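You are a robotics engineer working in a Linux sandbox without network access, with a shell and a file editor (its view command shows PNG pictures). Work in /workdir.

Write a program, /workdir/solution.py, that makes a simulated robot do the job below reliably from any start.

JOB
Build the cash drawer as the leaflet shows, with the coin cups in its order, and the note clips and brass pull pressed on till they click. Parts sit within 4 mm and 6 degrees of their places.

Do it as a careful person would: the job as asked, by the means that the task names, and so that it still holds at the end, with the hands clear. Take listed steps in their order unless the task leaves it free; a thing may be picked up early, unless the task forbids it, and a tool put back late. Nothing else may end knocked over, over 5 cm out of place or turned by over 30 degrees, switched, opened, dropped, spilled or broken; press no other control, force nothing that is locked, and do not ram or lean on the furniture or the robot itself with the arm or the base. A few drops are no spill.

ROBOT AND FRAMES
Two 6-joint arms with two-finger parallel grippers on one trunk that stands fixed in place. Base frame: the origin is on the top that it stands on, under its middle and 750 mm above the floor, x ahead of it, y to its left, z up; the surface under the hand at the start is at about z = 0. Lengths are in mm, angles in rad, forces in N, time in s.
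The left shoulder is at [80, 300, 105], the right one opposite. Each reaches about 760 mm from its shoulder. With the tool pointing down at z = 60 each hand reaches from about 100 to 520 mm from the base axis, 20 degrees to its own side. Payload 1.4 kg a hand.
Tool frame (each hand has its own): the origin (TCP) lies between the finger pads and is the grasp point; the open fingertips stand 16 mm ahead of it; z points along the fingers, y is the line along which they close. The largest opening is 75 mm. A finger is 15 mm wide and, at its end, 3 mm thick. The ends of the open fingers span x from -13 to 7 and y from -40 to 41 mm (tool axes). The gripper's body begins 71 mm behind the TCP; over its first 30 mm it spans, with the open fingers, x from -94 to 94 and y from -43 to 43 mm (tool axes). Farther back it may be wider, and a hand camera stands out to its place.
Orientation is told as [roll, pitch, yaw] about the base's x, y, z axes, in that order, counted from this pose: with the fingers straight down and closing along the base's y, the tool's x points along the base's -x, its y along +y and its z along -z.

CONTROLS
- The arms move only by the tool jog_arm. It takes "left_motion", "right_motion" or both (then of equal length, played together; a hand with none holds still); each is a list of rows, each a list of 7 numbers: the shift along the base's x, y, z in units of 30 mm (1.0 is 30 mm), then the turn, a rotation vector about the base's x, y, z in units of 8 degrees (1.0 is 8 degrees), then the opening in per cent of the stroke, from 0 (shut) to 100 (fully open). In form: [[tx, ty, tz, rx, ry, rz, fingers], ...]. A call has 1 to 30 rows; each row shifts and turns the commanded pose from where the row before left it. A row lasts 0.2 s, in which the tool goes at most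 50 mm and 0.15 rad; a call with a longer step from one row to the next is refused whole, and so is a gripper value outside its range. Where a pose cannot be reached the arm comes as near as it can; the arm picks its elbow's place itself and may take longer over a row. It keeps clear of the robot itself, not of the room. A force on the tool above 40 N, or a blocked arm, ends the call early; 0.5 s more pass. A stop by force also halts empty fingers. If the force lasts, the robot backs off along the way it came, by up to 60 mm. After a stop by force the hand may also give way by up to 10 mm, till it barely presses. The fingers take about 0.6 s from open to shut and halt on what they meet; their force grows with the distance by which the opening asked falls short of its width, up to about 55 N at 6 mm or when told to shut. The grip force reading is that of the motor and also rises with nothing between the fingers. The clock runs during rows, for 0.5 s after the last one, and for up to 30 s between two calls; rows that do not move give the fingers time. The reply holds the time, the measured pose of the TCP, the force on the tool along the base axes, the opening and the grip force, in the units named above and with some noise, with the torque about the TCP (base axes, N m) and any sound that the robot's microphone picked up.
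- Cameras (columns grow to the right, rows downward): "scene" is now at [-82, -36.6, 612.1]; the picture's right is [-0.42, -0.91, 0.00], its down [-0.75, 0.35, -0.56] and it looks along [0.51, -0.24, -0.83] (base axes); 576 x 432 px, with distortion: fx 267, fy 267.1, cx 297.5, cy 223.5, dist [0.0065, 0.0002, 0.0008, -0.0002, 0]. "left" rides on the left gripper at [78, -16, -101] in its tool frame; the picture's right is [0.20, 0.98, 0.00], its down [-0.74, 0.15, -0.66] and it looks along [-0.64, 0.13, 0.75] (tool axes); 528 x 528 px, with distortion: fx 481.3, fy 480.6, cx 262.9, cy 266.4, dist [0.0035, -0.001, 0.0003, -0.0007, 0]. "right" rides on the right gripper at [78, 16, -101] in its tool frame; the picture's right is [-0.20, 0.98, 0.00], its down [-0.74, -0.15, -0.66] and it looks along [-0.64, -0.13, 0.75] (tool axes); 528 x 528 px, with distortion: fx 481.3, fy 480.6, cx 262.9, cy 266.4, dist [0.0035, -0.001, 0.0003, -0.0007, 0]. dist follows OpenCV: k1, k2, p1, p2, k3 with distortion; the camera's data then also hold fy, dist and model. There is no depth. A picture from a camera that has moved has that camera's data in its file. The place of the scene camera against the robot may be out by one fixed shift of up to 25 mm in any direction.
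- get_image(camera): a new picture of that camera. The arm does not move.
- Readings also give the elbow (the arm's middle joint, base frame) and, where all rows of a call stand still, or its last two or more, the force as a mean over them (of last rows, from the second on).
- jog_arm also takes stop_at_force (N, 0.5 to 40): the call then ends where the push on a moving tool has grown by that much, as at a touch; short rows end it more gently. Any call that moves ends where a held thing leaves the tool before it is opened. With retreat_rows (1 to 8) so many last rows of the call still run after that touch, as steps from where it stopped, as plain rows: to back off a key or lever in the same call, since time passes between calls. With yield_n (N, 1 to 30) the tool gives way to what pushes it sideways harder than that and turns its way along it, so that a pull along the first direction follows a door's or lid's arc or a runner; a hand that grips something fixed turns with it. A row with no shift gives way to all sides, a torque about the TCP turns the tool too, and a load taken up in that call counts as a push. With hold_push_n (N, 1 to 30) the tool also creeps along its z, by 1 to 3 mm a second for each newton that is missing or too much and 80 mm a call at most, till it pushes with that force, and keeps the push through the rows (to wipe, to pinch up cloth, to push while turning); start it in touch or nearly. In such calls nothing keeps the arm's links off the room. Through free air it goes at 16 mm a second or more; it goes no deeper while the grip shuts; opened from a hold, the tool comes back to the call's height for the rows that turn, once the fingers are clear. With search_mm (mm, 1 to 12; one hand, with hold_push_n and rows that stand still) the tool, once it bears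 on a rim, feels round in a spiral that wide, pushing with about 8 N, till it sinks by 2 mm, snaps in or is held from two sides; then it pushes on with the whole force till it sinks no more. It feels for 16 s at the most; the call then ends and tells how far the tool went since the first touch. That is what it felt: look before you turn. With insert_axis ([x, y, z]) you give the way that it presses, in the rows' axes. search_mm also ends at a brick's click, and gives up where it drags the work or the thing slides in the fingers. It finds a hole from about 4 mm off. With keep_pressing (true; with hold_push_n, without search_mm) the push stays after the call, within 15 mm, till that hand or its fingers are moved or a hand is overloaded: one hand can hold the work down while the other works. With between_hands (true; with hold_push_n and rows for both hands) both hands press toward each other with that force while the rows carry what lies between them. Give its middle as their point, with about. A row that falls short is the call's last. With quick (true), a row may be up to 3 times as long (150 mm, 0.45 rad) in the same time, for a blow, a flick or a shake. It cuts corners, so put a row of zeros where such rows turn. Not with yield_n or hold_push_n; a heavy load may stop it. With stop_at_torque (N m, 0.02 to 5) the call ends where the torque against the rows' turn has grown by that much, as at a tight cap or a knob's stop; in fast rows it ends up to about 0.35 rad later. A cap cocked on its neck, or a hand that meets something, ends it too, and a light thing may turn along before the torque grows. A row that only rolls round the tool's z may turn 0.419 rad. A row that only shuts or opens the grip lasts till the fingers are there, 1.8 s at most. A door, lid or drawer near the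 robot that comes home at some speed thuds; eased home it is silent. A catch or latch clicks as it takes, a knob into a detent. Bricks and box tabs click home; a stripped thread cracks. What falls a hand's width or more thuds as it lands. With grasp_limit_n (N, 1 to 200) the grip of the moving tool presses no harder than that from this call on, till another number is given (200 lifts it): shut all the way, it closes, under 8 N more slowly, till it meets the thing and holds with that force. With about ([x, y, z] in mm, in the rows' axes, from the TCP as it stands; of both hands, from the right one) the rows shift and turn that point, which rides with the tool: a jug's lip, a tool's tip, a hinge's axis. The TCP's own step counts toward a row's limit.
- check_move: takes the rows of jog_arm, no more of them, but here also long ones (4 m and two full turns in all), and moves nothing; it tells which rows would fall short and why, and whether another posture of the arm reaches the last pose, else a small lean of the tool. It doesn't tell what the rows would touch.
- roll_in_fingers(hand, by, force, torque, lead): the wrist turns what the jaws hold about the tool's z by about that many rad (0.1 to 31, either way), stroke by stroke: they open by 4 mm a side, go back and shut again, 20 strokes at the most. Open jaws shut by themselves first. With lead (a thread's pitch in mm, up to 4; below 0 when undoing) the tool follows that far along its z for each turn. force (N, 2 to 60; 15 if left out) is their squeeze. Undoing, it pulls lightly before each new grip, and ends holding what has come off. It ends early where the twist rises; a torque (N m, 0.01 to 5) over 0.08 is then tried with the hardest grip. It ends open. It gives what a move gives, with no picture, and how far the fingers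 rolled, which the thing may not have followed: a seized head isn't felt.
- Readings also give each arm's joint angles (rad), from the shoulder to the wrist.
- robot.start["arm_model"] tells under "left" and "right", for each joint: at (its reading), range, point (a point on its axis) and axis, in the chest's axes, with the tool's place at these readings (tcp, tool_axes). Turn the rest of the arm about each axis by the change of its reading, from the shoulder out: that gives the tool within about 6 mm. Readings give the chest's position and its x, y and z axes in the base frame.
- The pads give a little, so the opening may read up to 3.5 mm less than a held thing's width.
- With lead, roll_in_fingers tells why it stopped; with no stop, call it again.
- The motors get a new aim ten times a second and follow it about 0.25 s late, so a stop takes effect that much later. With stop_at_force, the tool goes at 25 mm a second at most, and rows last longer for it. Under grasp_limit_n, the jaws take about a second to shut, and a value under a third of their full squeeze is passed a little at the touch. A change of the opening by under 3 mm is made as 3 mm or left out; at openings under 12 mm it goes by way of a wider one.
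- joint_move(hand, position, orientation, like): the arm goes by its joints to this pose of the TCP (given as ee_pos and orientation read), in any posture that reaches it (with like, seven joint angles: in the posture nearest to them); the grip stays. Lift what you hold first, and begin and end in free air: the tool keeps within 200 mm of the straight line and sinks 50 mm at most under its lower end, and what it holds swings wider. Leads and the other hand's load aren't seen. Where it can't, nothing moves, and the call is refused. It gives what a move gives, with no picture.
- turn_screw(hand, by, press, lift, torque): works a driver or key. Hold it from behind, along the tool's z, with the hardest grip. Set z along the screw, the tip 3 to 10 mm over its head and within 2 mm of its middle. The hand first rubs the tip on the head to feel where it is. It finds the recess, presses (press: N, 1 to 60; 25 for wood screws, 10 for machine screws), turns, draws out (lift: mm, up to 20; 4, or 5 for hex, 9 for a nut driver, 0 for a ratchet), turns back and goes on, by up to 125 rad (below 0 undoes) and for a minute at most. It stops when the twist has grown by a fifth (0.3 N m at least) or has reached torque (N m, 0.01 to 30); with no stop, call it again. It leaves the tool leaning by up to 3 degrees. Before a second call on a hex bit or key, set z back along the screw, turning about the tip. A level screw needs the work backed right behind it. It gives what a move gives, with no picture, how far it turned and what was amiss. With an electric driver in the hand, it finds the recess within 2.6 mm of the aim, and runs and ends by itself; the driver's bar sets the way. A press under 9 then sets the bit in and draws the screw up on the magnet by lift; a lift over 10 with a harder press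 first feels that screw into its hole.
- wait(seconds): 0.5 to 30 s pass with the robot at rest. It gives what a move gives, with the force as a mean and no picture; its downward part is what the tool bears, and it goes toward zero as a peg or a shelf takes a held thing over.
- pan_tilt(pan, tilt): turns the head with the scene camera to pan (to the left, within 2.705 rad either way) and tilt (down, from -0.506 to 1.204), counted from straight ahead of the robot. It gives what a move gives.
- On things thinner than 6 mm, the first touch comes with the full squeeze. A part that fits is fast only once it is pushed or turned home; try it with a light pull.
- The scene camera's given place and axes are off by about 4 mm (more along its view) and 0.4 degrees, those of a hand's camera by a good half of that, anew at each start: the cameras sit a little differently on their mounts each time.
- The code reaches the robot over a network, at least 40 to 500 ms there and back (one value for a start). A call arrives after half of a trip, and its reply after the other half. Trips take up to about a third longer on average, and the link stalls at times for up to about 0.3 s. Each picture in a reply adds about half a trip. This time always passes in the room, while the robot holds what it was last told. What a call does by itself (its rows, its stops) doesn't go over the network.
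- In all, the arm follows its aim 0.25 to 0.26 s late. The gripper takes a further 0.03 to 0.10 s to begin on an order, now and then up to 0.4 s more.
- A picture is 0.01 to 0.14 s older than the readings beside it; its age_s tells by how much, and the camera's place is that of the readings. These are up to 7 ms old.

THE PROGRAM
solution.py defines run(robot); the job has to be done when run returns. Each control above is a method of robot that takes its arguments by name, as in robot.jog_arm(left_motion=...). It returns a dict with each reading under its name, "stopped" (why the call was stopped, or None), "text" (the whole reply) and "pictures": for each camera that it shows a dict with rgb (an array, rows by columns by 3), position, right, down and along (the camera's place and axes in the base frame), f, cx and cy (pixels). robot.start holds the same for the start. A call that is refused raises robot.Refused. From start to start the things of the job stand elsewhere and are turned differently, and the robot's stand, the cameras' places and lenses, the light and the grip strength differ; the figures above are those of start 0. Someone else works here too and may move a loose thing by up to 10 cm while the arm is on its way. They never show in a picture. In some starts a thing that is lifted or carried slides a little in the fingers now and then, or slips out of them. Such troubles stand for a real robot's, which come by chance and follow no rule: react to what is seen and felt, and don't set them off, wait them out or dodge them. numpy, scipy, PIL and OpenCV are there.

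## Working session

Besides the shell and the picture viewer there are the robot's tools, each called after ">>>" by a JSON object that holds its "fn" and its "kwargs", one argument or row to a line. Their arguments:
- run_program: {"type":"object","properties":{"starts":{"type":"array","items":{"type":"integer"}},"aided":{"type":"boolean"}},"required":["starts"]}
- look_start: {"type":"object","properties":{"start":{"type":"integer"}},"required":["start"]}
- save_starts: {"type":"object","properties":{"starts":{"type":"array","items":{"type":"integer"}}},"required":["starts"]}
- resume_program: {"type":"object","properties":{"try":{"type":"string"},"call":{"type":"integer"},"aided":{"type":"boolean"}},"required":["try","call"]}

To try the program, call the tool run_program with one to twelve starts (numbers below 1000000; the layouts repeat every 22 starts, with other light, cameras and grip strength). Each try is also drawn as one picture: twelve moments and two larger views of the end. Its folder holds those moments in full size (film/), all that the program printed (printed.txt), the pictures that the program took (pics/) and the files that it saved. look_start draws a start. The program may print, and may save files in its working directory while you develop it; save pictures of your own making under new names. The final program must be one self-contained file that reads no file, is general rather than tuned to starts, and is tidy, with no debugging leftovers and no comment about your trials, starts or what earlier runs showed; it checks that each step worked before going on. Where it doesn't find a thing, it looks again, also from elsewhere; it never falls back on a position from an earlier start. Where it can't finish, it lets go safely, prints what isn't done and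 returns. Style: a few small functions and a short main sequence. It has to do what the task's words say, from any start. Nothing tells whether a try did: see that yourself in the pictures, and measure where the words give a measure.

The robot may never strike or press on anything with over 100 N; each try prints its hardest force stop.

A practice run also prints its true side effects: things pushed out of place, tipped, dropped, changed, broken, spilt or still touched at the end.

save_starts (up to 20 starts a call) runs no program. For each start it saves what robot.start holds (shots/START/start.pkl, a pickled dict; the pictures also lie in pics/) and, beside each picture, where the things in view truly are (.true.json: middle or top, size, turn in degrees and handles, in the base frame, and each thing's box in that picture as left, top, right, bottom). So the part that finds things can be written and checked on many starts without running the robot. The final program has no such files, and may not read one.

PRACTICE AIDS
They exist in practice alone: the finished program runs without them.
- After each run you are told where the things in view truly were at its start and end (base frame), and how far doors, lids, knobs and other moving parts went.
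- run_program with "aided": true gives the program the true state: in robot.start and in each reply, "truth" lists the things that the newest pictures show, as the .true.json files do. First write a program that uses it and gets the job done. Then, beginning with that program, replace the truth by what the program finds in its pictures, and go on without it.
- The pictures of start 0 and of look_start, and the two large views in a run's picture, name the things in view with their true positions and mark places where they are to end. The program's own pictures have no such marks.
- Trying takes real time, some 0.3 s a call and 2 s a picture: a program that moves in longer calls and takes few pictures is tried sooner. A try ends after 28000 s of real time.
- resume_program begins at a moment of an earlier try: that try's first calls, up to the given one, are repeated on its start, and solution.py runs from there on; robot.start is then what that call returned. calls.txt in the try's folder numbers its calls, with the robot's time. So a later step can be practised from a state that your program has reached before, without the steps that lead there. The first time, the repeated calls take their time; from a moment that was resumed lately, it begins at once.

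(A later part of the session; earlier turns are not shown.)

```bash
cd /workdir && cat src/d_vision.py src/e_world.py
```

```text
# ---------------------------------------------------------------- pictures

DIRECTIONS = 12
LOG_COLOUR = np.array([[0.33, 0.33, 0.33], [1, 0, -1], [0.7, -1.4, 0.7]], np.float32)


class Outline(SimpleNamespace):
    """Pieces of visible edges: points and runs in the camera's frame, pixels, normals, weights."""


class View:
    """An undistorted picture. `scene` lists what is in it, as (node, shape) pairs."""

    def __init__(self, picture, camera, scene):
        self.camera, self.scene, self.maps = camera, scene, {}
        self.focal = np.array([picture['f'], picture.get('fy', picture['f'])])
        self.centre = np.array([picture['cx'], picture['cy']])
        self.size = np.array(picture['rgb'].shape[1::-1])
        K = np.c_[np.r_[np.diag(self.focal), [[0, 0]]], np.r_[self.centre, 1]]
        grid = cv2.initUndistortRectifyMap(K, np.array(picture.get('dist', np.zeros(5))), None, K, self.size, cv2.CV_32FC1)
        self.rgb = cv2.remap(picture['rgb'], *grid, cv2.INTER_CUBIC, borderMode=cv2.BORDER_REPLICATE)
        self.colour = np.log(self.rgb.astype(np.float32) + 20) @ LOG_COLOUR.T
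        self.open = np.ones(self.size[::-1], np.uint8)

    def pixels(self, points):
        return points[..., :2] / np.maximum(points[..., 2:], 5) * self.focal + self.centre

    def project(self, points):
        return self.pixels(apply(inv(self.camera.pose), points))

    def rays(self, pixels):
        return np.c_[(pixels - self.centre) / self.focal, np.ones(len(pixels))]

    def on_level(self, pixels, z):
        """Where the rays of pixels meet a height."""
        T = self.camera.pose
        rays = self.rays(pixels) @ T[:3, :3].T
        return T[:3, 3] + rays * (z - T[2, 3]) / np.minimum(rays[:, 2:], -1e-3)

    def lookup(self, image, pixels):
        """Values of an image at pixels, zero outside it."""
        u, v = np.moveaxis(np.rint(pixels).astype(int), -1, 0)
        inside = (u >= 0) & (v >= 0) & (u < self.size[0]) & (v < self.size[1])
        return image[v * inside, u * inside] * inside

    def paint(self, image, shape, T, value):
        for corners in shape.solids:
            points = apply(inv(self.camera.pose) @ T, corners)
            ahead, behind = points[points[:, 2] > 20][:, None], points[points[:, 2] <= 20]
            cuts = ahead + (behind - ahead) * (ahead[..., 2:] - 20) / (ahead[..., 2:] - behind[:, 2:])
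            if len(ahead):
                pixels = self.pixels(np.r_[ahead[:, 0], cuts.reshape(-1, 3)])
                cv2.fillConvexPoly(image, cv2.convexHull(np.rint(pixels).astype(np.int32)), value)
        return image

    def cast(self, placed, pixels):
        """Depth, normal and index of the nearest of (shape, pose) pairs under each pixel."""
        rays = self.rays(pixels)
        depth, normal, index = np.full(len(rays), 1e5), np.zeros((len(rays), 3)), np.full(len(rays), -1)
        for k, (shape, T) in enumerate(placed):
            for corners, planes in zip(shape.solids, shape.planes):
                points = apply(T, corners)
                if points[:, 2].max() < 5:
                    continue
                drawn = self.pixels(points)
                near = np.nonzero(((pixels >= drawn.min(0)) & (pixels <= drawn.max(0))).all(1) | (points[:, 2].min() < 5))[0]
                if not len(near):
                    continue
                normals = planes[:, :3] @ T[:3, :3].T
                slope = rays[near] @ normals.T + 1e-12
                meet = (normals @ T[:3, 3] - planes[:, 3]) / slope
                entries = np.where(slope < 0, meet, -1e9)
                entry = entries.max(1)
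                hit = (entry > 0) & (entry < np.where(slope < 0, 1e9, meet).min(1)) & (entry < depth[near])
                depth[near[hit]], normal[near[hit]], index[near[hit]] = entry[hit], normals[entries.argmax(1)[hit]], k
        return depth, normal, index

    def outline(self, bodies, piece=10, beyond=0):
        """The edges of bodies that should show; `beyond` widens the picture and sees through the robot."""
        to_camera = inv(self.camera.pose)
        scene = [(body, body.shape) for body in bodies]
        scene += [(node, shape) for node, shape in self.scene
                  if node not in bodies and (node.known if isinstance(node, Body) else not beyond)]
        placed = [(shape, to_camera @ node.pose) for node, shape in scene]
        columns = []
        for k, (shape, T) in enumerate(placed[:len(bodies)]):
            points, runs, edge = shape.edge_pieces(piece * np.median(norm(apply(T, shape.corners))) / self.focal[0])
            columns.append((points, apply(T, points), runs @ T[:3, :3].T, edge, np.full(len(edge), k), edge >= shape.solid_edges))
        local, points, runs, edge, body, drawn = (np.concatenate(column) for column in zip(*columns))
        pixels = self.pixels(points)
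        along = self.pixels(points + runs) - pixels
        keep = (points[:, 2] > 20) & (norm(along) > 0.8)
        keep &= ((pixels > 2 - beyond) & (pixels < self.size - 3 + beyond)).all(1) if beyond else self.lookup(self.open, pixels) > 0
        keep = np.nonzero(keep)[0]
        across = along[keep, ::-1] * [1, -1] / norm(along[keep])[:, None]
        probes = (pixels[keep] + np.array([0, -0.7, 0.7, -3, 3])[:, None, None] * across).reshape(-1, 2)
        depth, normal, index = self.cast(placed, probes)
        hits, normal = (self.rays(probes) * depth[:, None]).reshape(5, -1, 3), normal.reshape(5, -1, 3)
        index = index.reshape(5, -1)

        def differ(a, b):
            bent = ((normal[a] * normal[b]).sum(1) < 0.85) | (np.abs(((hits[a] - hits[b]) * normal[a]).sum(1)) > 1.2)
            return (index[a] != index[b]) | (index[a] >= 0) & bent
        shows = (hits[0, :, 2] > points[keep, 2] - 0.5) & (differ(1, 2) | drawn[keep]) & (index[1:3] == body[keep]).any(0)
        shows = np.nonzero(shows)[0]
        shows = shows[np.unique(np.c_[pixels[keep] / 2, np.abs(across[:, 0]) * 3][shows].round(), axis=0, return_index=True)[1]]
        weight = np.minimum(1, norm(along[keep]) * 2 / piece) * np.where(differ(1, 3) | differ(2, 4), 0.3, 1)
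        keep = keep[shows]
        return Outline(local=local[keep], points=points[keep], runs=runs[keep], pixels=pixels[keep], along=along[keep],
                       across=across[shows], weight=weight[shows], edge=edge[keep], body=body[keep])

    def edges_near(self, outline, reach):
        """Offsets and strengths of the four clearest picture edges across each piece."""
        steps = np.arange(-reach - 1.5, reach + 1.51, 0.5)
        grid = (outline.pixels[:, None, None] + steps[:, None, None] * outline.across[:, None, None]
                + np.linspace(-0.8, 0.8, 5)[:, None] * outline.along[:, None, None]).astype(np.float32)
        flat = grid.reshape(len(grid), -1, 2)
        colour = cv2.remap(self.colour, flat, None, cv2.INTER_LINEAR).reshape(*grid.shape[:3], 3).mean(2)
        usable = cv2.remap(self.open, flat, None, cv2.INTER_NEAREST).reshape(grid.shape[:3]).min(2)
        change = norm(colour[:, 4:] - colour[:, :-4]) * usable[:, 2:-2]
        a, b, c = change[:, :-2], change[:, 1:-1], change[:, 2:]
        strength = np.where((b > a) & (b >= c) & (a > 0) & (c > 0), b, 0)
        offset = steps[3:-3] + 0.25 * (a - c) / np.minimum(a - 2 * b + c, -1e-9) * (strength > 0)
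        best = np.argsort(-strength, axis=1)[:, :4]
        return np.take_along_axis(offset, best, 1), np.take_along_axis(strength, best, 1)

    def edge_maps(self, blur):
        """Edge strength by direction, spread over `blur` pixels and near zero on average."""
        if None not in self.maps:
            smooth = cv2.GaussianBlur(self.colour, (0, 0), 0.8)
            dx, dy = cv2.Sobel(smooth, -1, 1, 0, ksize=1), cv2.Sobel(smooth, -1, 0, 1, ksize=1)
            y, x = np.mgrid[-5:6, -5:6]
            maps = []
            for angle in np.arange(DIRECTIONS) * np.pi / DIRECTIONS:
                c, s = float(np.cos(angle)), float(np.sin(angle))
                kernel = np.exp(-((x * c + y * s) / 0.6) ** 2 / 2 - ((y * c - x * s) / 3) ** 2 / 2)
                maps.append(cv2.transform(cv2.filter2D(dx * c + dy * s, -1, kernel / kernel.sum()) ** 2, np.ones((1, 3))))
            maps = np.array(maps)
            self.maps[None] = maps / (maps + 0.005) * (maps / (maps.max(0) + 1e-9)) ** 3 * self.open
        if blur not in self.maps:
            usable, window, maps = self.open.astype(np.float32), (20 + 6 * blur,) * 2, []
            for strength in self.maps[None]:
                strength = cv2.GaussianBlur(cv2.dilate(strength, np.ones((blur // 2 * 2 + 1,) * 2)), (0, 0), blur * 0.6)
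                maps.append((strength - 0.7 * cv2.blur(strength * usable, window) / (cv2.blur(usable, window) + 1e-3)) * usable)
            self.maps[blur] = np.pad(maps, ((0, 0), (1, 1), (1, 1)))
        return self.maps[blur]

    def edge_score(self, outline, moves, blur):
        """How well an outline lies on picture edges after each of some moves in the camera's frame."""
        maps, count, scores = self.edge_maps(blur), len(outline.points), []
        ends = np.r_[outline.points, outline.points + outline.runs]
        ends = np.c_[ends, np.ones(2 * count)].T.astype(np.float32)
        lens = np.c_[np.r_[np.diag(self.focal), [[0, 0]]], np.r_[self.centre, 1], np.zeros(3)]
        for first in range(0, len(moves), 400):
            u, v, depth = ((lens @ moves[first:first + 400]).astype(np.float32) @ ends).swapaxes(0, 1)
            u, v = u / np.maximum(depth, 5), v / np.maximum(depth, 5)
            angle = np.arctan2(u[:, count:] - u[:, :count], v[:, :count] - v[:, count:])
            rows = np.clip(v[:, :count] + 1.5, 0, self.size[1] + 1).astype(int)
            columns = np.clip(u[:, :count] + 1.5, 0, self.size[0] + 1).astype(int)
            scores.append(maps[np.rint(angle * (DIRECTIONS / np.pi)).astype(int) % DIRECTIONS, rows, columns] @ outline.weight)
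        return np.concatenate(scores)

    def relative(self, body):
        """A body's pose in the camera's frame, and how its twist there depends on the filter's state."""
        T = inv(self.camera.pose) @ body.pose
        return T, adjoint(T) @ body.jacobian() - self.camera.jacobian()

    def slopes(self, outline):
        """Pixels across each piece for each part of a twist in the camera's frame."""
        scaled = outline.across * self.focal / outline.points[:, 2:]
        slope = np.c_[scaled, -(scaled * outline.points[:, :2]).sum(1) / outline.points[:, 2]]
        return np.c_[slope, np.cross(outline.points, slope)]


def anneal(score, size, blurs, first=3000, keep=40, children=25):
    """Maximises score(samples of a unit normal, blur), from coarse to fine."""
    random = np.random.default_rng(0)
    samples, step = np.r_[np.zeros((1, size)), random.normal(size=(first, size))], 0.35
    for blur in blurs:
        best = samples[np.argsort(-score(samples, blur))[:keep]]
        jumps = random.normal(size=(keep, children, size)) * random.uniform(0.2, 1.3, (keep, children, 1)) * step
        samples, step = np.r_[best, (best[:, None] + jumps).reshape(-1, size)], step * 0.72
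    return samples[score(samples, blurs[-1]).argmax()]


def coarse_state(view, bodies):
    """The filter state that best lays the bodies, taken as one, on the picture's edges."""
    kalman = view.camera.kalman
    outline = view.outline(bodies, piece=14, beyond=40)
    if len(outline.points) < 6:
        return kalman.x
    T, J = view.relative(bodies[np.bincount(outline.body, outline.weight).argmax()])
    cov, slopes = J @ kalman.cov @ J.T, view.slopes(outline)
    doubt = np.sqrt(np.percentile(((slopes @ cov) * slopes).sum(1), 75))
    if doubt < 2:
        return kalman.x
    pivot = pose(*outline.points.mean(0))
    J = adjoint(inv(pivot)) @ J
    root = np.linalg.cholesky(J @ kalman.cov @ J.T + np.eye(6) * 1e-10)

    def score(samples, blur):
        moves = pivot @ from_twist(samples @ root.T) @ inv(pivot)
        return view.edge_score(outline, moves, blur) - 0.25 * (samples ** 2).sum(1)
    best = anneal(score, 6, [blur for blur in (10, 10, 6, 6, 4, 4, 2, 2, 1, 1) if blur < doubt], int(min(4000, doubt * 200)))
    return kalman.x + kalman.cov @ J.T @ np.linalg.solve(root.T, best)


def fit(view, bodies, least=0.4, roughness=0.2):
    """Corrects the filter by the edges of bodies. Returns each body's share of edges found and edges due.

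    The correction is kept only if the share of all is at least `least`.
    """
    kalman = view.camera.kalman
    prior, support = kalman.x, {body: (0, 0) for body in bodies}
    kalman.x = coarse_state(view, bodies)
    for reach, gate in (6, 2.5), (4, 1.4), (3, 0.8):
        outline = view.outline(bodies)
        if outline.weight.sum() < 3:
            kalman.x = prior
            return support
        offsets, strengths = view.edges_near(outline, reach)
        strengths = strengths ** 2 / (strengths ** 2 + 0.06 ** 2) * np.sqrt(strengths / (strengths.max(1, keepdims=True) + 1e-9))
        shown, member = np.unique(outline.body, return_inverse=True)
        J = np.vstack([view.relative(bodies[k])[1] for k in shown])
        H = (np.eye(len(shown))[member][:, :, None] * view.slopes(outline)[:, None]).reshape(len(member), -1)
        _, edge, count = np.unique(outline.edge * 100 + member, return_inverse=True, return_counts=True)
        variance = gate ** 2 + np.minimum(count[edge], 8) * (roughness * view.focal[0] / outline.points[:, 2]) ** 2
        cov, start, step = J @ kalman.cov @ J.T, J @ (kalman.x - prior), np.zeros(len(J))
        for width in np.linspace(1.5, 1, 6) * gate:
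            odds = strengths * np.exp(-0.5 * ((offsets - (H @ step)[:, None]) / width) ** 2)
            found = odds.sum(1) / (odds.sum(1) + 0.15)
            weighted = H.T * found * outline.weight / variance
            gain = np.linalg.inv(np.eye(len(J)) + weighted @ H @ cov)
            pull = gain @ weighted @ ((odds * offsets).sum(1) / (odds.sum(1) + 1e-9) + H @ start)
            step = cov @ pull - start
        kalman.x = prior + kalman.cov @ J.T @ pull
    for k, body in enumerate(bodies):
        weight = outline.weight * (outline.body == k)
        support[body] = (weight @ found / max(weight.sum(), 1e-9), weight.sum())
    if overall(support)[0] < least:
        kalman.x = prior
    else:
        link = kalman.cov @ J.T
        shrink = link @ gain @ weighted @ H @ link.T
        kalman.cov = kalman.cov - (shrink + shrink.T) / 2
    return support


def overall(support):
    """The share of edges found and the edges due, over all bodies of a fit."""
    shares, weights = np.transpose(list(support.values()))
    return shares @ weights / max(weights.sum(), 1e-9), weights.sum()


# ---------------------------------------------------------------- the workplace

CUP_COLOURS = 'red', 'green', 'blue', 'yellow', 'black', 'white'
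CUP_ROW = 113.5, 70.5, 21.5, -21.5, -70.5, -113.5
PARKED = np.array([-1.75, 0.0, 1.55, 1.1, 1.57])


def self_gap(gap):
    """What a gap between a hand and the robot's body is worth: the robot may refuse the last 17 mm."""
    return np.maximum(gap - 17, gap / 4)


class Body(Node):
    """A thing on the table. `known`: it has a place; `sure`: that place can guide a camera."""

    def __init__(self, kalman, name, kind, colour, goal):
        super().__init__(kalman)
        self.name, self.kind, self.shape, self.colour, self.goal = name, kind, kind.shape, colour, goal
        self.known = self.sure = self.clicked = self.fitted = False
        self.failed, self.patience = [], 26

    @property
    def middle(self):
        return apply(self.pose, [self.shape.middle])[0]

    def lay(self, T, sigma, parent=None):
        """Puts the body at a pose in the world, with doubts along the world's axes."""
        upright = inv(T) @ pose(*apply(T, [self.shape.middle])[0])
        self.known, self.sure = True, False
        return self.put(inv(parent.pose) @ T if parent else T, spread(sigma, upright), parent)


class World:
    """The robot, the things and what is known of them."""

    def __init__(self, robot):
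        self.robot, self.kalman, self.random = robot, Filter(), np.random.default_rng(0)
        self.arms = left, right = [Arm(robot, side, self.kalman) for side in ('left', 'right')]
        left.other, right.other = right, left
        mast = Node(self.kalman).put(np.eye(4), spread([12, 12, 12, 0, 0, 0]))
        self.head = Node(self.kalman).put(np.eye(4), spread([3, 3, 5, 0.3, 0.3, 0.3]), mast)
        self.bodies, self.planned, self.overview, self.table_colours = [], [], None, {}
        self.jig, self.case, self.leaflet = self.add('jig', JIG), self.add('case', CASE), self.add('leaflet', LEAFLET)
        self.rack, self.holder = self.add('rack', RACK), self.add('clip holder', HOLDER)
        self.boards = [self.add('back board', BACK, goal=pose(93, 0, 34)), self.add('cross rail', RAIL, goal=pose(-42.5, 0, 25)),
                       *(self.add('divider', DIVIDER, goal=pose(-6.5, y, 31)) for y in (46, -46)),
                       self.add('oak front', FRONT, goal=pose(-112.7, 0, 41))]
        self.cups = [self.add(f'{name} cup', CUP, name, pose(-74.5, y, 8)) for name, y in zip(CUP_COLOURS, CUP_ROW)]
        self.clips = [self.add('note clip', CLIP, 'black', pose(93, y, 60)) for y in (0, 92, -92)]
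        self.pull = self.add('brass pull', PULL, 'brass', pose(-112.7, 0, 71))
        self.parts = self.boards + self.cups + self.clips + [self.pull]

    def add(self, name, kind, colour='wood', goal=None):
        self.bodies.append(Body(self.kalman, name, kind, colour, goal))
        return self.bodies[-1]

    def things(self, *but):
        """All that stands in the room besides the arms, as (node, shape) pairs."""
        around = [(self.jig, BENCHES)] * self.jig.known + self.planned
        return [(body, body.shape) for body in self.bodies if body.known and body not in but] + around + [(ORIGIN, STAND)]

    # ---- seeing

    def snap(self, arm=None):
        """A picture from a hand or from the head, with the robot masked out."""
        name = arm.side if arm else 'scene'
        picture = self.robot.get_image(camera=name)['pictures'][name]
        if arm:
            robot = [(arm, finger_shape(round(arm.width), 1.5))] + arm.other.solids()
        else:
            self.head.base = picture_pose(picture)
            robot = self.arms[0].solids() + self.arms[1].solids()
        robot.append((ORIGIN, STAND))
        view = View(picture, arm.camera if arm else self.head, [(body, body.shape) for body in self.bodies] + robot)
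        for node, shape in robot:
            view.paint(view.open, shape, node.pose, 0)
        view.open = cv2.erode(view.open, np.ones((7, 7)), borderValue=0)
        for holder in self.arms:
            if holder.load:
                load = view.paint(np.zeros_like(view.open), holder.load.shape, holder.load.pose, 1)
                view.open[4:-4, 4:-4] |= cv2.dilate(load, np.ones((15, 15)))[4:-4, 4:-4]
        return view

    def orient(self, view, *but):
        """Corrects the camera by the things whose places are sure; true if the picture bore that out."""
        marks = [body for body in self.bodies if body.sure and body not in but and not isinstance(body.parent, Arm)]
        share, weight = overall(fit(view, marks))
        return weight > 20 and share >= 0.4

    # ---- keeping clear

    def room(self, arm, q, opening=None, but=()):
        """The least gap between the room and the arm with its load, for each set of joint angles.

        If the other arm is among the things left out, it is taken to be parked.
        """
        groups = [finger_shape(round(min(75, arm.width if opening is None else opening))).skin(7), HAND.skin(16)]
        if arm.load and arm.load not in but:
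            groups.append(apply(arm.load.local, arm.load.shape.skin(9)))
        points = apply(arm.forward(q), np.vstack(groups))
        shoulder, elbow, *_ = joints = arm.links(q).swapaxes(0, 1)
        upper = (elbow - shoulder)[:, None]
        along = np.clip(((points - shoulder[:, None]) * upper).sum(-1) / (upper ** 2).sum(-1), -0.4, 1)
        gaps = np.minimum(points[..., 2], self_gap(norm(points - shoulder[:, None] - along[..., None] * upper) - 52)).min(1)
        bones = np.concatenate([np.linspace(a, b, 6, axis=1) for a, b in zip(joints[1:], joints[2:])], axis=1)
        for node, shape in self.things(arm.load, *but) + ([(ORIGIN, arm.other.column)] if arm.other in but else arm.other.solids()):
            T = inv(node.pose)
            near = norm(points.mean(1) - apply(node.pose, [shape.middle])) < shape.radius + 330
            if node is ORIGIN:
                gaps[near] = np.minimum(gaps[near], self_gap(shape.gap(points[near], 47.0).min(1)))
            else:
                gaps[near] = np.minimum(gaps[near], shape.gap(apply(T, points[near])).min(1))
            gaps = np.minimum(gaps, shape.gap(apply(T, bones), 75.0).min(1) - 45)
        return gaps

    def is_clear(self, arm, way):
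        """Whether a way keeps its distance from everything, as far as its ends allow."""
        counts = np.ceil(norm(np.diff(way, axis=0)) / 0.06).astype(int)
        path = np.vstack([way[:1]] + [np.linspace(a, b, n + 1)[1:] for a, b, n in zip(way, way[1:], counts)])
        gone = np.r_[0, np.cumsum(norm(np.diff(path, axis=0)))]
        ends = self.room(arm, path[[0, -1]])
        due = np.minimum(ends - 2, ends * 0.6 - 1)[:, None] + np.maximum(0, np.array([gone, gone[-1] - gone]) - 0.5) * 25
        due = np.minimum(18, due.min(0))
        return all((self.room(arm, path[k::3]) >= due[k::3]).all() for k in range(min(3, len(path))))

    def ways(self, arm, goal):
        """Ways to joint angles that pass over all loose things, from the straightest to ever wider ones."""
        ends = np.array([arm.q, goal])
        tools = arm.forward(ends)
        lowest = apply(tools, np.r_[[[0, 0, 16]], apply(arm.load.local, arm.load.shape.corners) if arm.load else np.zeros((0, 3))])
        least = tools[:, 2, 3] + np.maximum(0, 76 - lowest[..., 2].min(1)) * (norm(tools[0, :2, 3] - tools[1, :2, 3]) > 25)
        raised = np.tile(tools, (6, 1, 1, 1))
        raised[..., 2, 3] = np.maximum(least, least.max() + np.array([[-1000], [0], [25], [55], [90], [130]]))
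        raised = arm.solve(raised, ends, lever=30)[0]
        for up, over in raised:
            yield np.array([arm.q, up, over, goal])
        for k in range(150):
            up, over = raised[self.random.integers(len(raised))]
            via = (up + over) / 2 + self.random.normal(size=6) * [0.5, 0.7, 0.7, 0.7, 0.3, 0.8] * (0.3 + k / 100)
            yield np.array([arm.q, up, np.clip(via, *(arm.limits + [0.05, -0.05]).T), over, goal])

    def travel(self, arm, goal, alone=True):
        """Moves an arm to joint angles without touching anything, after the other arm has made way."""
        if alone and not arm.other.load:
            self.park(arm.other)
        for way in self.ways(arm, goal):
            if self.is_clear(arm, way):
                return arm.follow(way[1:], 36 if arm.load else 44, free=True)
        raise Trouble(f'no free way for the {arm.side} arm')

    def is_parked(self, arm):
        return norm(arm.q[:3] - PARKED[:3]) < 0.2

    def park(self, *arms):
        for arm in arms or self.arms:
            if not self.is_parked(arm):
                q = np.r_[PARKED, np.clip(arm.q[5], -1.5, 1.5)]
                self.travel(arm, q, alone=False)
                arm.anchor(q)

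    def look_from_above(self, pan=0.0):
        """Takes the arms out of the way and a picture with the head."""
        self.park()
        self.robot.pan_tilt(pan=pan, tilt=0.95)
        self.overview = self.snap()
        if self.jig.sure:
            self.orient(self.overview)
        return self.overview

    def viewpoints(self, arm, point, distance, but, room):
        """Joint angles from which a hand's camera sees a point, and what it costs to go there."""
        sight = np.array([78 - 0.48 * distance, 0, 0.88 * distance - 101])
        tools = np.array([pose(*point, yaw=yaw) @ pose(roll=roll, pitch=pitch) @ TOOL_DOWN @ pose(*-sight)
                          for yaw in range(0, 360, 20) for pitch in (-30, -15, 0, 15) for roll in (-20, 0, 20)])
        q, miss = arm.solve(tools)
        q, tools = q[miss < 6], tools[miss < 6]
        if not len(q):
            return q, np.zeros(0)
        lines = np.linspace(apply(tools, [arm.mount[:3, 3]])[:, 0], point, 20, axis=1)[:, :-1]
        seen = np.min([shape.gap(apply(inv(node.pose), lines)).min(1) for node, shape in self.things(*but)], 0)
        good = (self.room(arm, q, 75, but=[arm.other]) > room) & (tools[:, 2, 3] > 92)
        return q[good], (norm((q - arm.q) * [1, 1, 1, 1, 1, 0.5]) + np.maximum(0, 15 - seen) / 6)[good]

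    def look(self, arms, point, distance=210, but=(), avoid=(), room=18):
        """Takes a picture of a point with the hand that comes to it best, away from viewpoints to avoid."""
        options = []
        for arm in arms:
            for factor in 1, 1.25, 1.6:
                q, cost = self.viewpoints(arm, point, distance * factor, but, room)
                eyes = apply(arm.forward(q), [arm.mount[:3, 3]])[:, 0]
                cost += sum(np.maximum(0, 6 - norm(eyes - eye) / 25) for eye in avoid) + 4 * (factor - 1)
                options += [(c, arm, angles) for c, angles in zip(cost + self.is_parked(arm), q)]
        if not options:
            raise Trouble('no hand can see the place')
        _, arm, q = min(options, key=lambda option: option[0])
        self.travel(arm, q)
        if arm.grip < 100:
            arm.open(75)
        return self.snap(arm)
```

```bash
cd /workdir && cat src/f_finding.py
```

```text
# ---------------------------------------------------------------- finding things

# Brightness, red against blue and purple against green, beside the table's: mean and scatter.
COLOURS = {'table': ([-0.1, 0, 0], [0.3, 0.05, 0.03]), 'wood': ([-0.45, 0.22, -0.02], [0.45, 0.16, 0.06]),
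           'white': ([-0.17, -0.2, 0.01], [0.25, 0.06, 0.04]), 'black': ([-1.1, -0.21, 0.04], [0.42, 0.1, 0.04]),
           'red': ([-0.95, 0.65, 0.5], [0.35, 0.2, 0.17]), 'yellow': ([-0.65, 0.88, -0.46], [0.3, 0.2, 0.09]),
           'green': ([-0.9, -0.3, -0.53], [0.35, 0.14, 0.18]), 'blue': ([-0.85, -0.9, 0.07], [0.35, 0.27, 0.07]),
           'brass': ([-0.4, 0.62, -0.27], [0.4, 0.25, 0.07]), 'pale': ([0.15, -0.11, 0], [0.2, 0.04, 0.03])}
ALIKE = {'white': ['black', 'pale'], 'black': ['white'], 'yellow': ['brass'], 'brass': ['yellow', 'red'], 'wood': ['pale']}


def on_table(world, points, margin=0):
    """Whether points are over this job's part of the table."""
    x, y, _ = np.moveaxis(apply(inv(world.jig.pose), points), -1, 0)
    back = np.select([y > 400 - margin, y > 60 - margin, y > margin - 120], [70, 155, 230], 175)
    return (x > margin - 400) & (x < back - margin) & (np.abs(y) < 560 - margin)


def colour_shares(world, view):
    """For each colour, how likely each pixel is to be of it."""
    if 'shares' not in view.maps:
        bare = view.open.copy()
        for node, shape in world.things():
            view.paint(bare, shape, node.pose, 0)
        pixels = np.argwhere(bare[::4, ::4])[:, ::-1] * 4
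        u, v = pixels[on_table(world, view.on_level(pixels, 0), 15)].T
        if len(u) > 600:
            world.table_colours[view.camera] = np.median(view.colour[v, u], 0)
        colour = cv2.GaussianBlur(view.colour, (0, 0), 0.7) - world.table_colours.get(view.camera, np.median(view.colour, (0, 1)))
        odds = np.array([(1 + (((colour - mean) / scatter) ** 2).sum(-1) / 4) ** -4 / np.prod(scatter)
                         for mean, scatter in np.array(list(COLOURS.values()), np.float32)])
        view.maps['shares'] = dict(zip(COLOURS, odds / odds.sum(0)))
    return view.maps['shares']


def likeness(world, view, part):
    """For each pixel, from -1 to 1, how much it looks like the part and not like something known."""
    shares, others = colour_shares(world, view), np.zeros_like(view.open)
    for node, shape in world.things(part):
        if part.colour in ('wood', 'white') or node in world.parts and node.colour != 'wood':
            view.paint(others, shape, node.pose, 1)
    like = 2 * shares[part.colour] + sum(shares[name] for name in ALIKE.get(part.colour, ())) - 1
    return np.where(cv2.dilate(others, np.ones((5, 5))), like * (like < 0) / 4, like) * view.open


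def blobs(world, view, part, point, scatter):
    """The middles of patches of the part's colour and size, on or over the table; the clearest and nearest to a point first."""
    size = np.median(np.ptp(part.kind.lumps[0], axis=0)) * view.focal[0] / norm(point - view.camera.pose[:3, 3])
    like = np.maximum(likeness(world, view, part), 0)
    patch = cv2.GaussianBlur(like, (0, 0), size / 3) - cv2.GaussianBlur(like, (0, 0), size)
    pixels = np.argwhere((patch > 0.04) & (patch == cv2.dilate(patch, np.ones((int(size) + 3,) * 2))))[:, ::-1]
    pixels = pixels[on_table(world, view.on_level(pixels, 10)) | on_table(world, view.on_level(pixels, 60), 15)]
    away = norm(view.on_level(pixels, point[2]) - point)
    return pixels[np.argsort(-patch[pixels[:, 1], pixels[:, 0]] / (1 + (away / scatter) ** 2))]


def overlap(view, like, part, T, reach):
    """The best score of the part's silhouette, in square mm, and the pose that has it, within a reach in mm of a pose."""
    middle = apply(T, [part.shape.middle])
    scale = view.focal[0] / norm(middle[0] - view.camera.pose[:3, 3])
    inside = view.paint(np.zeros_like(view.open), part.kind.painted, T, 1)
    u, v, width, height = cv2.boundingRect(inside)
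    if not width:
        return 0, T
    slide, rim, step = int(reach * scale), int(4 * scale) + 2, 1 + (scale > 1.2)
    inside = np.pad(inside[v:v + height, u:u + width], rim)
    around = cv2.dilate(inside, np.ones((2 * rim + 1,) * 2)) - inside
    window = cv2.getRectSubPix(np.pad(like, 1), np.add(inside.shape[::-1], 2 * slide), (u + width / 2 + 0.5, v + height / 2 + 0.5))
    window, inside, around = (image[::step, ::step].astype(np.float32) for image in (window, inside, around))
    scores = cv2.matchTemplate(window, inside, cv2.TM_CCORR) - cv2.matchTemplate(np.maximum(window, 0), around, cv2.TM_CCORR) / 2
    _, best, _, corner = cv2.minMaxLoc(scores)
    moved = view.on_level(view.project(middle) + np.multiply(corner, step) - slide, middle[0, 2])
    return best * (step / scale) ** 2, pose(*(moved - middle)[0]) @ T


def guesses(view, like, part, rest, pixels):
    """Scores and poses, the best first, in which the part would cover patches of its colour."""
    found, reach = [], part.shape.radius / 3
    for pixel, yaw, lump in itertools.product(pixels, np.arange(0, 360, max(5, 480 / part.shape.radius)), part.kind.lumps):
        anchor = apply(pose(yaw=yaw) @ rest, [(lump.min(0) + lump.max(0)) / 2])
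        T = pose(*(view.on_level(pixel[None], anchor[0, 2]) - anchor)[0], yaw=yaw) @ rest
        score, T = overlap(view, like, part, T, reach)
        found.append(overlap(view, like, part, T, reach) if reach > 25 else (score, T))
    return sorted((guess for guess in found if guess[0] > 40), key=lambda guess: -guess[0])


def apart(part, T, other):
    return norm(apply(T - other, part.shape.corners)).mean()


def distinct(part, poses, least, count):
    """The first few poses that are at least so far apart."""
    kept = []
    for T in poses:
        if len(kept) < count and all(apart(part, T, other) > least for other in kept):
            kept.append(T)
    return kept


def try_pose(view, body, T, doubt, riders=()):
    """What would come of laying a body at a pose and fitting it, with what rides on it, to a picture."""
    kalman = body.kalman
    saved = kalman.x.copy(), kalman.cov.copy(), body.base, body.parent, body.known
    body.lay(T, doubt)
    share, weight = overall(fit(view, [body, *riders], 0))
    trial = SimpleNamespace(start=T, doubt=doubt, pose=body.pose, share=share, weight=weight, score=(share - 0.35) * weight)
    kalman.x, kalman.cov, body.base, body.parent, body.known = saved
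    return trial


def colour_found(world, view, part, T):
    """How likely each pixel is to be of the part's colour, where it should show if it has a pose."""
    inside = view.paint(np.zeros_like(view.open), part.kind.painted, T, 1)
    pixels = np.argwhere((inside * view.open)[::2, ::2])[:, ::-1] * 2
    placed = [(part.kind.painted, T)] + [(shape, node.pose) for node, shape in world.things(part)]
    u, v = pixels[view.cast([(shape, inv(view.camera.pose) @ T) for shape, T in placed], pixels)[2] == 0].T
    return colour_shares(world, view)[part.colour][v, u]


def looks_right(world, view, part, T):
    """Whether the part has its colour where it should show. Wood is too like the table to tell."""
    found = [1] if part.colour == 'wood' else colour_found(world, view, part, T)
    return np.sum(found) > 0.3 * len(found)


def floor_under(world, point):
    """What a thing at a point would rest on, as a pose: the case's bottom, the rack's or the table."""
    for body, top in (world.case, 8), (world.rack, 6):
        if body.shape.gap(apply(inv(body.pose), [[*point[:2], 3]]))[0] < 0:
            return pose(z=top)
    return pose()


def lay_flat(world, part):
    """If the part is all but at rest on its floor, takes it to be so."""
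    to_floor = inv(floor_under(world, part.middle))
    for rest in part.kind.rests:
        T = to_floor @ part.pose @ inv(rest)
        if abs(T[2, 3]) < 5 and T[2, 2] > 0.996:
            for k, sigma in (2, 0.3), (3, 0.004), (4, 0.004):
                T = to_floor @ part.pose @ inv(rest)
                world.kalman.observe((adjoint(rest) @ part.jacobian())[k], [-T[2, 3], -T[2, 1], T[2, 0]][k - 2], sigma)
            return


def clash(world, part, T):
    """A penalty for a pose at which the part would reach into the table or into other things."""
    points, others = apply(pose(z=3) @ T, part.kind.painted.skin(6)), [body for body in world.bodies if body.sure and body is not part]
    inside = sum((body.shape.gap(apply(inv(body.pose), points)) < -1.5).sum() for body in others)
    return min(inside, 20) + 3 * max(0, -4 - apply(T, part.shape.corners)[:, 2].min())


def is_taken(world, part, T):
    """Whether another part of the same kind is known to have this pose."""
    return any(other.sure and other.kind is part.kind and apart(part, T, other.pose) < 15 for other in world.parts if other is not part)


def weigh_poses(world, view, part, point, earlier):
    """Trials of the ways in which a part might lie near a point, the best first."""
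    like, pixels = likeness(world, view, part), blobs(world, view, part, point, 80)[:2]
    rests = [floor_under(world, point) @ rest for rest in part.kind.rests] + part.kind.propped
    found = [guesses(view, like, part, rest, pixels) for rest in rests]
    least = 0.5 * max([score for options in found for score, _ in options], default=0)
    poses = list(earlier)
    for options in found:
        poses += distinct(part, [T for score, T in options if score > least], 9, 4)
    tilt = min(6, 400 / part.shape.radius)
    trials = [try_pose(view, part, T, [4, 4, 6, tilt, tilt, 6]) for T in poses]
    best = distinct(part, [trial.pose for trial in sorted(trials, key=lambda trial: -trial.score)], 9, 3)
    trials += [try_pose(view, part, T @ turn, [3, 3, 3, tilt, tilt, 3]) for T in best for turn in (pose(), pose(yaw=180))]
    for trial in trials:
        trial.score += overlap(view, like, part, trial.pose, 0)[0] / 0.9 / part.shape.radius
        trial.score += 6 * (trial.pose[2, 2] > 0.98) - clash(world, part, trial.pose)
    return sorted((trial for trial in trials if not is_taken(world, part, trial.pose)), key=lambda trial: -trial.score)


def sees(world, view, part):
    """Corrects the camera, then the part's pose; true if the part is where it was thought to be."""
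    world.orient(view, part)
    for slack in 1, 2, 0:
        share, weight = fit(view, [part], 0.5)[part]
        if share >= 0.5 and weight > 8:
            return True
        part.doubt(spread(slack * np.array([3, 3, 2, 1, 1, 2]), pose(*part.shape.middle)))
    return False


def look_at(world, part, point, eyes):
    """A picture of the part's surroundings from a new side."""
    view = world.look(world.arms, point, 190 + part.shape.radius * 0.8, [part], eyes)
    eyes.append(view.camera.pose[:3, 3])
    return view


def confirm(world, part):
    """Whether the part still lies where it is thought to, and the same way round."""
    eyes = []
    for _ in range(2):
        before, view = part.middle, look_at(world, part, part.middle, eyes)
        if sees(world, view, part) and looks_right(world, view, part, part.pose) and norm(part.middle - before) < 15:
            same, turned = (try_pose(view, part, part.pose @ pose(yaw=yaw), [2, 2, 1, 1, 1, 1]) for yaw in (0, 180))
            if same.share > (0.62 if part.colour == 'wood' else 0.45):
                return turned.score < same.score * 1.1 and not is_taken(world, part, part.pose)
    return False


def examine(world, part, point, earlier):
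    """Looks near a point from several sides, till one way for the part to lie there clearly leads."""
    eyes, votes, misses = [], [], 0
    while len(votes) < 5 and misses < 2:
        view = look_at(world, part, point, eyes)
        world.orient(view, part)
        trials = likely_poses(world, view, part, point, earlier)
        if not trials:
            misses += 1
            continue
        best = trials[0]
        rival = max([trial.score for trial in trials if apart(part, trial.pose, best.pose) > 10], default=0)
        votes.append((best.pose, min(best.score - rival + 3, 25)))
        lead = sum(margin if apart(part, T, best.pose) < 12 else -margin / 2 for T, margin in votes)
        if lead > (20 if part.kind is CUP else 26) - 5 * max(0, len(votes) - 2):
            part.lay(best.start, best.doubt)
            fit(view, [part], 0)
            lay_flat(world, part)
            return True
        point, earlier = apply(best.pose, [part.shape.middle])[0], distinct(part, [trial.pose for trial in trials], 10, 3)
    return False


def likely_poses(world, view, part, point, earlier=()):
    """As weigh_poses, but nothing unless the best of them is convincing."""
    share, weight = (0.66, 50) if part.colour == 'wood' else (0.52, 12)
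    trials = [trial for trial in weigh_poses(world, view, part, point, earlier) if trial.share > share and trial.weight > weight]
    return trials if trials and looks_right(world, view, part, trials[0].pose) else []


def leads(world, part, last):
    """Points at which a part might be: where it was last, what the head sees, then what the hands see all over the table."""
    centre = np.array([220, 0, 15])
    for T in last:
        centre = np.minimum(apply(T, [part.shape.middle])[0], [np.inf, np.inf, 45])
        yield centre
    view = world.look_from_above()
    yield from view.on_level(blobs(world, view, part, centre, 300)[:3], 15)
    grid = np.array([[x, y, 15] for x in (330, 170, 450, 30) for y in range(-640, 561, 160)])
    grid = grid[on_table(world, grid)]
    for point in grid[np.argsort(norm(grid - centre))]:
        try:
            view = world.look(world.arms, point, 300)
        except Trouble:
            continue
        world.orient(view)
        for trial in likely_poses(world, view, part, point)[:1]:
            yield apply(trial.pose, [part.shape.middle])[0]


def find(world, part):
    """Searches the table for a part."""
    last = [part.pose] * part.known
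    part.known = False
    for point in leads(world, part, last):
        with suppress(Trouble):
            if examine(world, part, point, last):
                part.sure = True
                part.failed *= any(apart(part, T, part.pose) < 10 for T in last)
                return
    raise Lost('it is nowhere to be seen')


def locate(world, part):
    """Makes sure of a part's place. After failed grasps it is not enough that it seems to be where it was."""
    part.sure = False
    part.sure = part.known and len(part.failed) < 2 and confirm(world, part)
    if not part.sure:
        find(world, part)


def has_moved(world, view, part):
    """Whether the place of a part is in view but lacks its colour."""
    found = [] if part.colour == 'wood' else colour_found(world, view, part, part.pose)
    return len(found) > 12 and np.mean(found) < 0.15


def spot_fixed(world, body, anchors, doubt, riders=()):
    """Finds a big fixed thing with the head, trying from each of some poses."""
    for pan in 0, -0.45, 0.45:
        view = world.look_from_above(pan)
        best = max((try_pose(view, body, T, doubt, riders) for T in anchors), key=lambda trial: trial.score)
        if best.share > 0.5 and best.weight > 40:
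            body.lay(best.pose, doubt)
            return fit(view, [body, *riders], 0)
    raise Trouble(f'the {body.name} is not to be seen')


def find_station(world):
    """Finds the jig with the case, and beside it the rack, the holder and the leaflet."""
    world.case.put(pose(), spread([0.3, 0.3, 0.01, 0, 0, 0.05]), world.jig)
    world.rack.put(pose(21, -345), spread([3, 3, 0.01, 0, 0, 0.5]), world.jig)
    world.holder.put(pose(127, 315), spread([3, 3, 0.01, 0, 0, 0.5]), world.jig)
    for part, seat in zip(world.boards, (pose(28, 0, 32), pose(-14, 0, 23), *(pose(x, 0, 29, yaw=-90) for x in (-52, -90)), pose(80, 0, 41))):
        part.put(seat, spread([2, 2, 0.3, 1, 1, 0.5]), world.rack)
    for part, seat in zip(world.clips + [world.pull], (pose(0, 0, 50), pose(0, 50, 50), pose(0, -50, 50), pose(-50, -107, 30))):
        part.put(seat, spread([1, 1, 1.5, 1, 1, 2]), world.holder)
    riders = [world.case, world.rack, world.holder, *world.boards]
    support = spot_fixed(world, world.jig, [pose(330, y) for y in range(-320, 161, 60)], [40, 40, 0.01, 0, 0, 3], riders)
    for body in [world.jig, *riders, *world.clips, world.pull]:
        body.known, body.sure = True, body in (world.jig, *riders[:3]) or support.get(body, [0])[0] > 0.6
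    spot_fixed(world, world.leaflet, [world.jig.pose @ pose(185, y) for y in range(-340, -130, 40)], [15, 20, 0.01, 0, 0, 5])


def read_leaflet(world):
    """Gives each cup its place in the leaflet's view from above, and puts the outer ones first in line."""
    eyes, colours = [], [cup.colour for cup in world.cups]
    for _ in range(5):
        view = look_at(world, world.leaflet, apply(world.leaflet.pose @ LEAFLET_FACE, [[-20, -99, 45]])[0], eyes)
        world.leaflet.doubt(spread([3, 3, 1, 1, 1, 1]))
        if not sees(world, view, world.leaflet):
            continue
        shares, readings = colour_shares(world, view), []
        for dy, dz in itertools.product(range(-6, 7, 2), repeat=2):
            patches = [box(0, 0, -3, 3, -4, 4) + [0, -99 + 0.288 * y + dy, 27 + dz] for y in CUP_ROW]
            pixels = view.project(apply(world.leaflet.pose @ LEAFLET_FACE, patches))
            match = np.array([view.lookup(shares[colour] * view.open, pixels).mean(1) for colour in colours]).T
            order = linear_sum_assignment(-match)[1]
            readings.append((np.sqrt(match[range(6), order]).mean(), list(order)))
        clearness, order = max(readings)
        if clearness > 0.7:
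            for k, y in zip(order, CUP_ROW):
                world.cups[k].goal = pose(-74.5, y, 8)
            return world.cups.sort(key=lambda cup: -abs(cup.goal[1, 3]))
    raise Trouble('the leaflet cannot be read')
```

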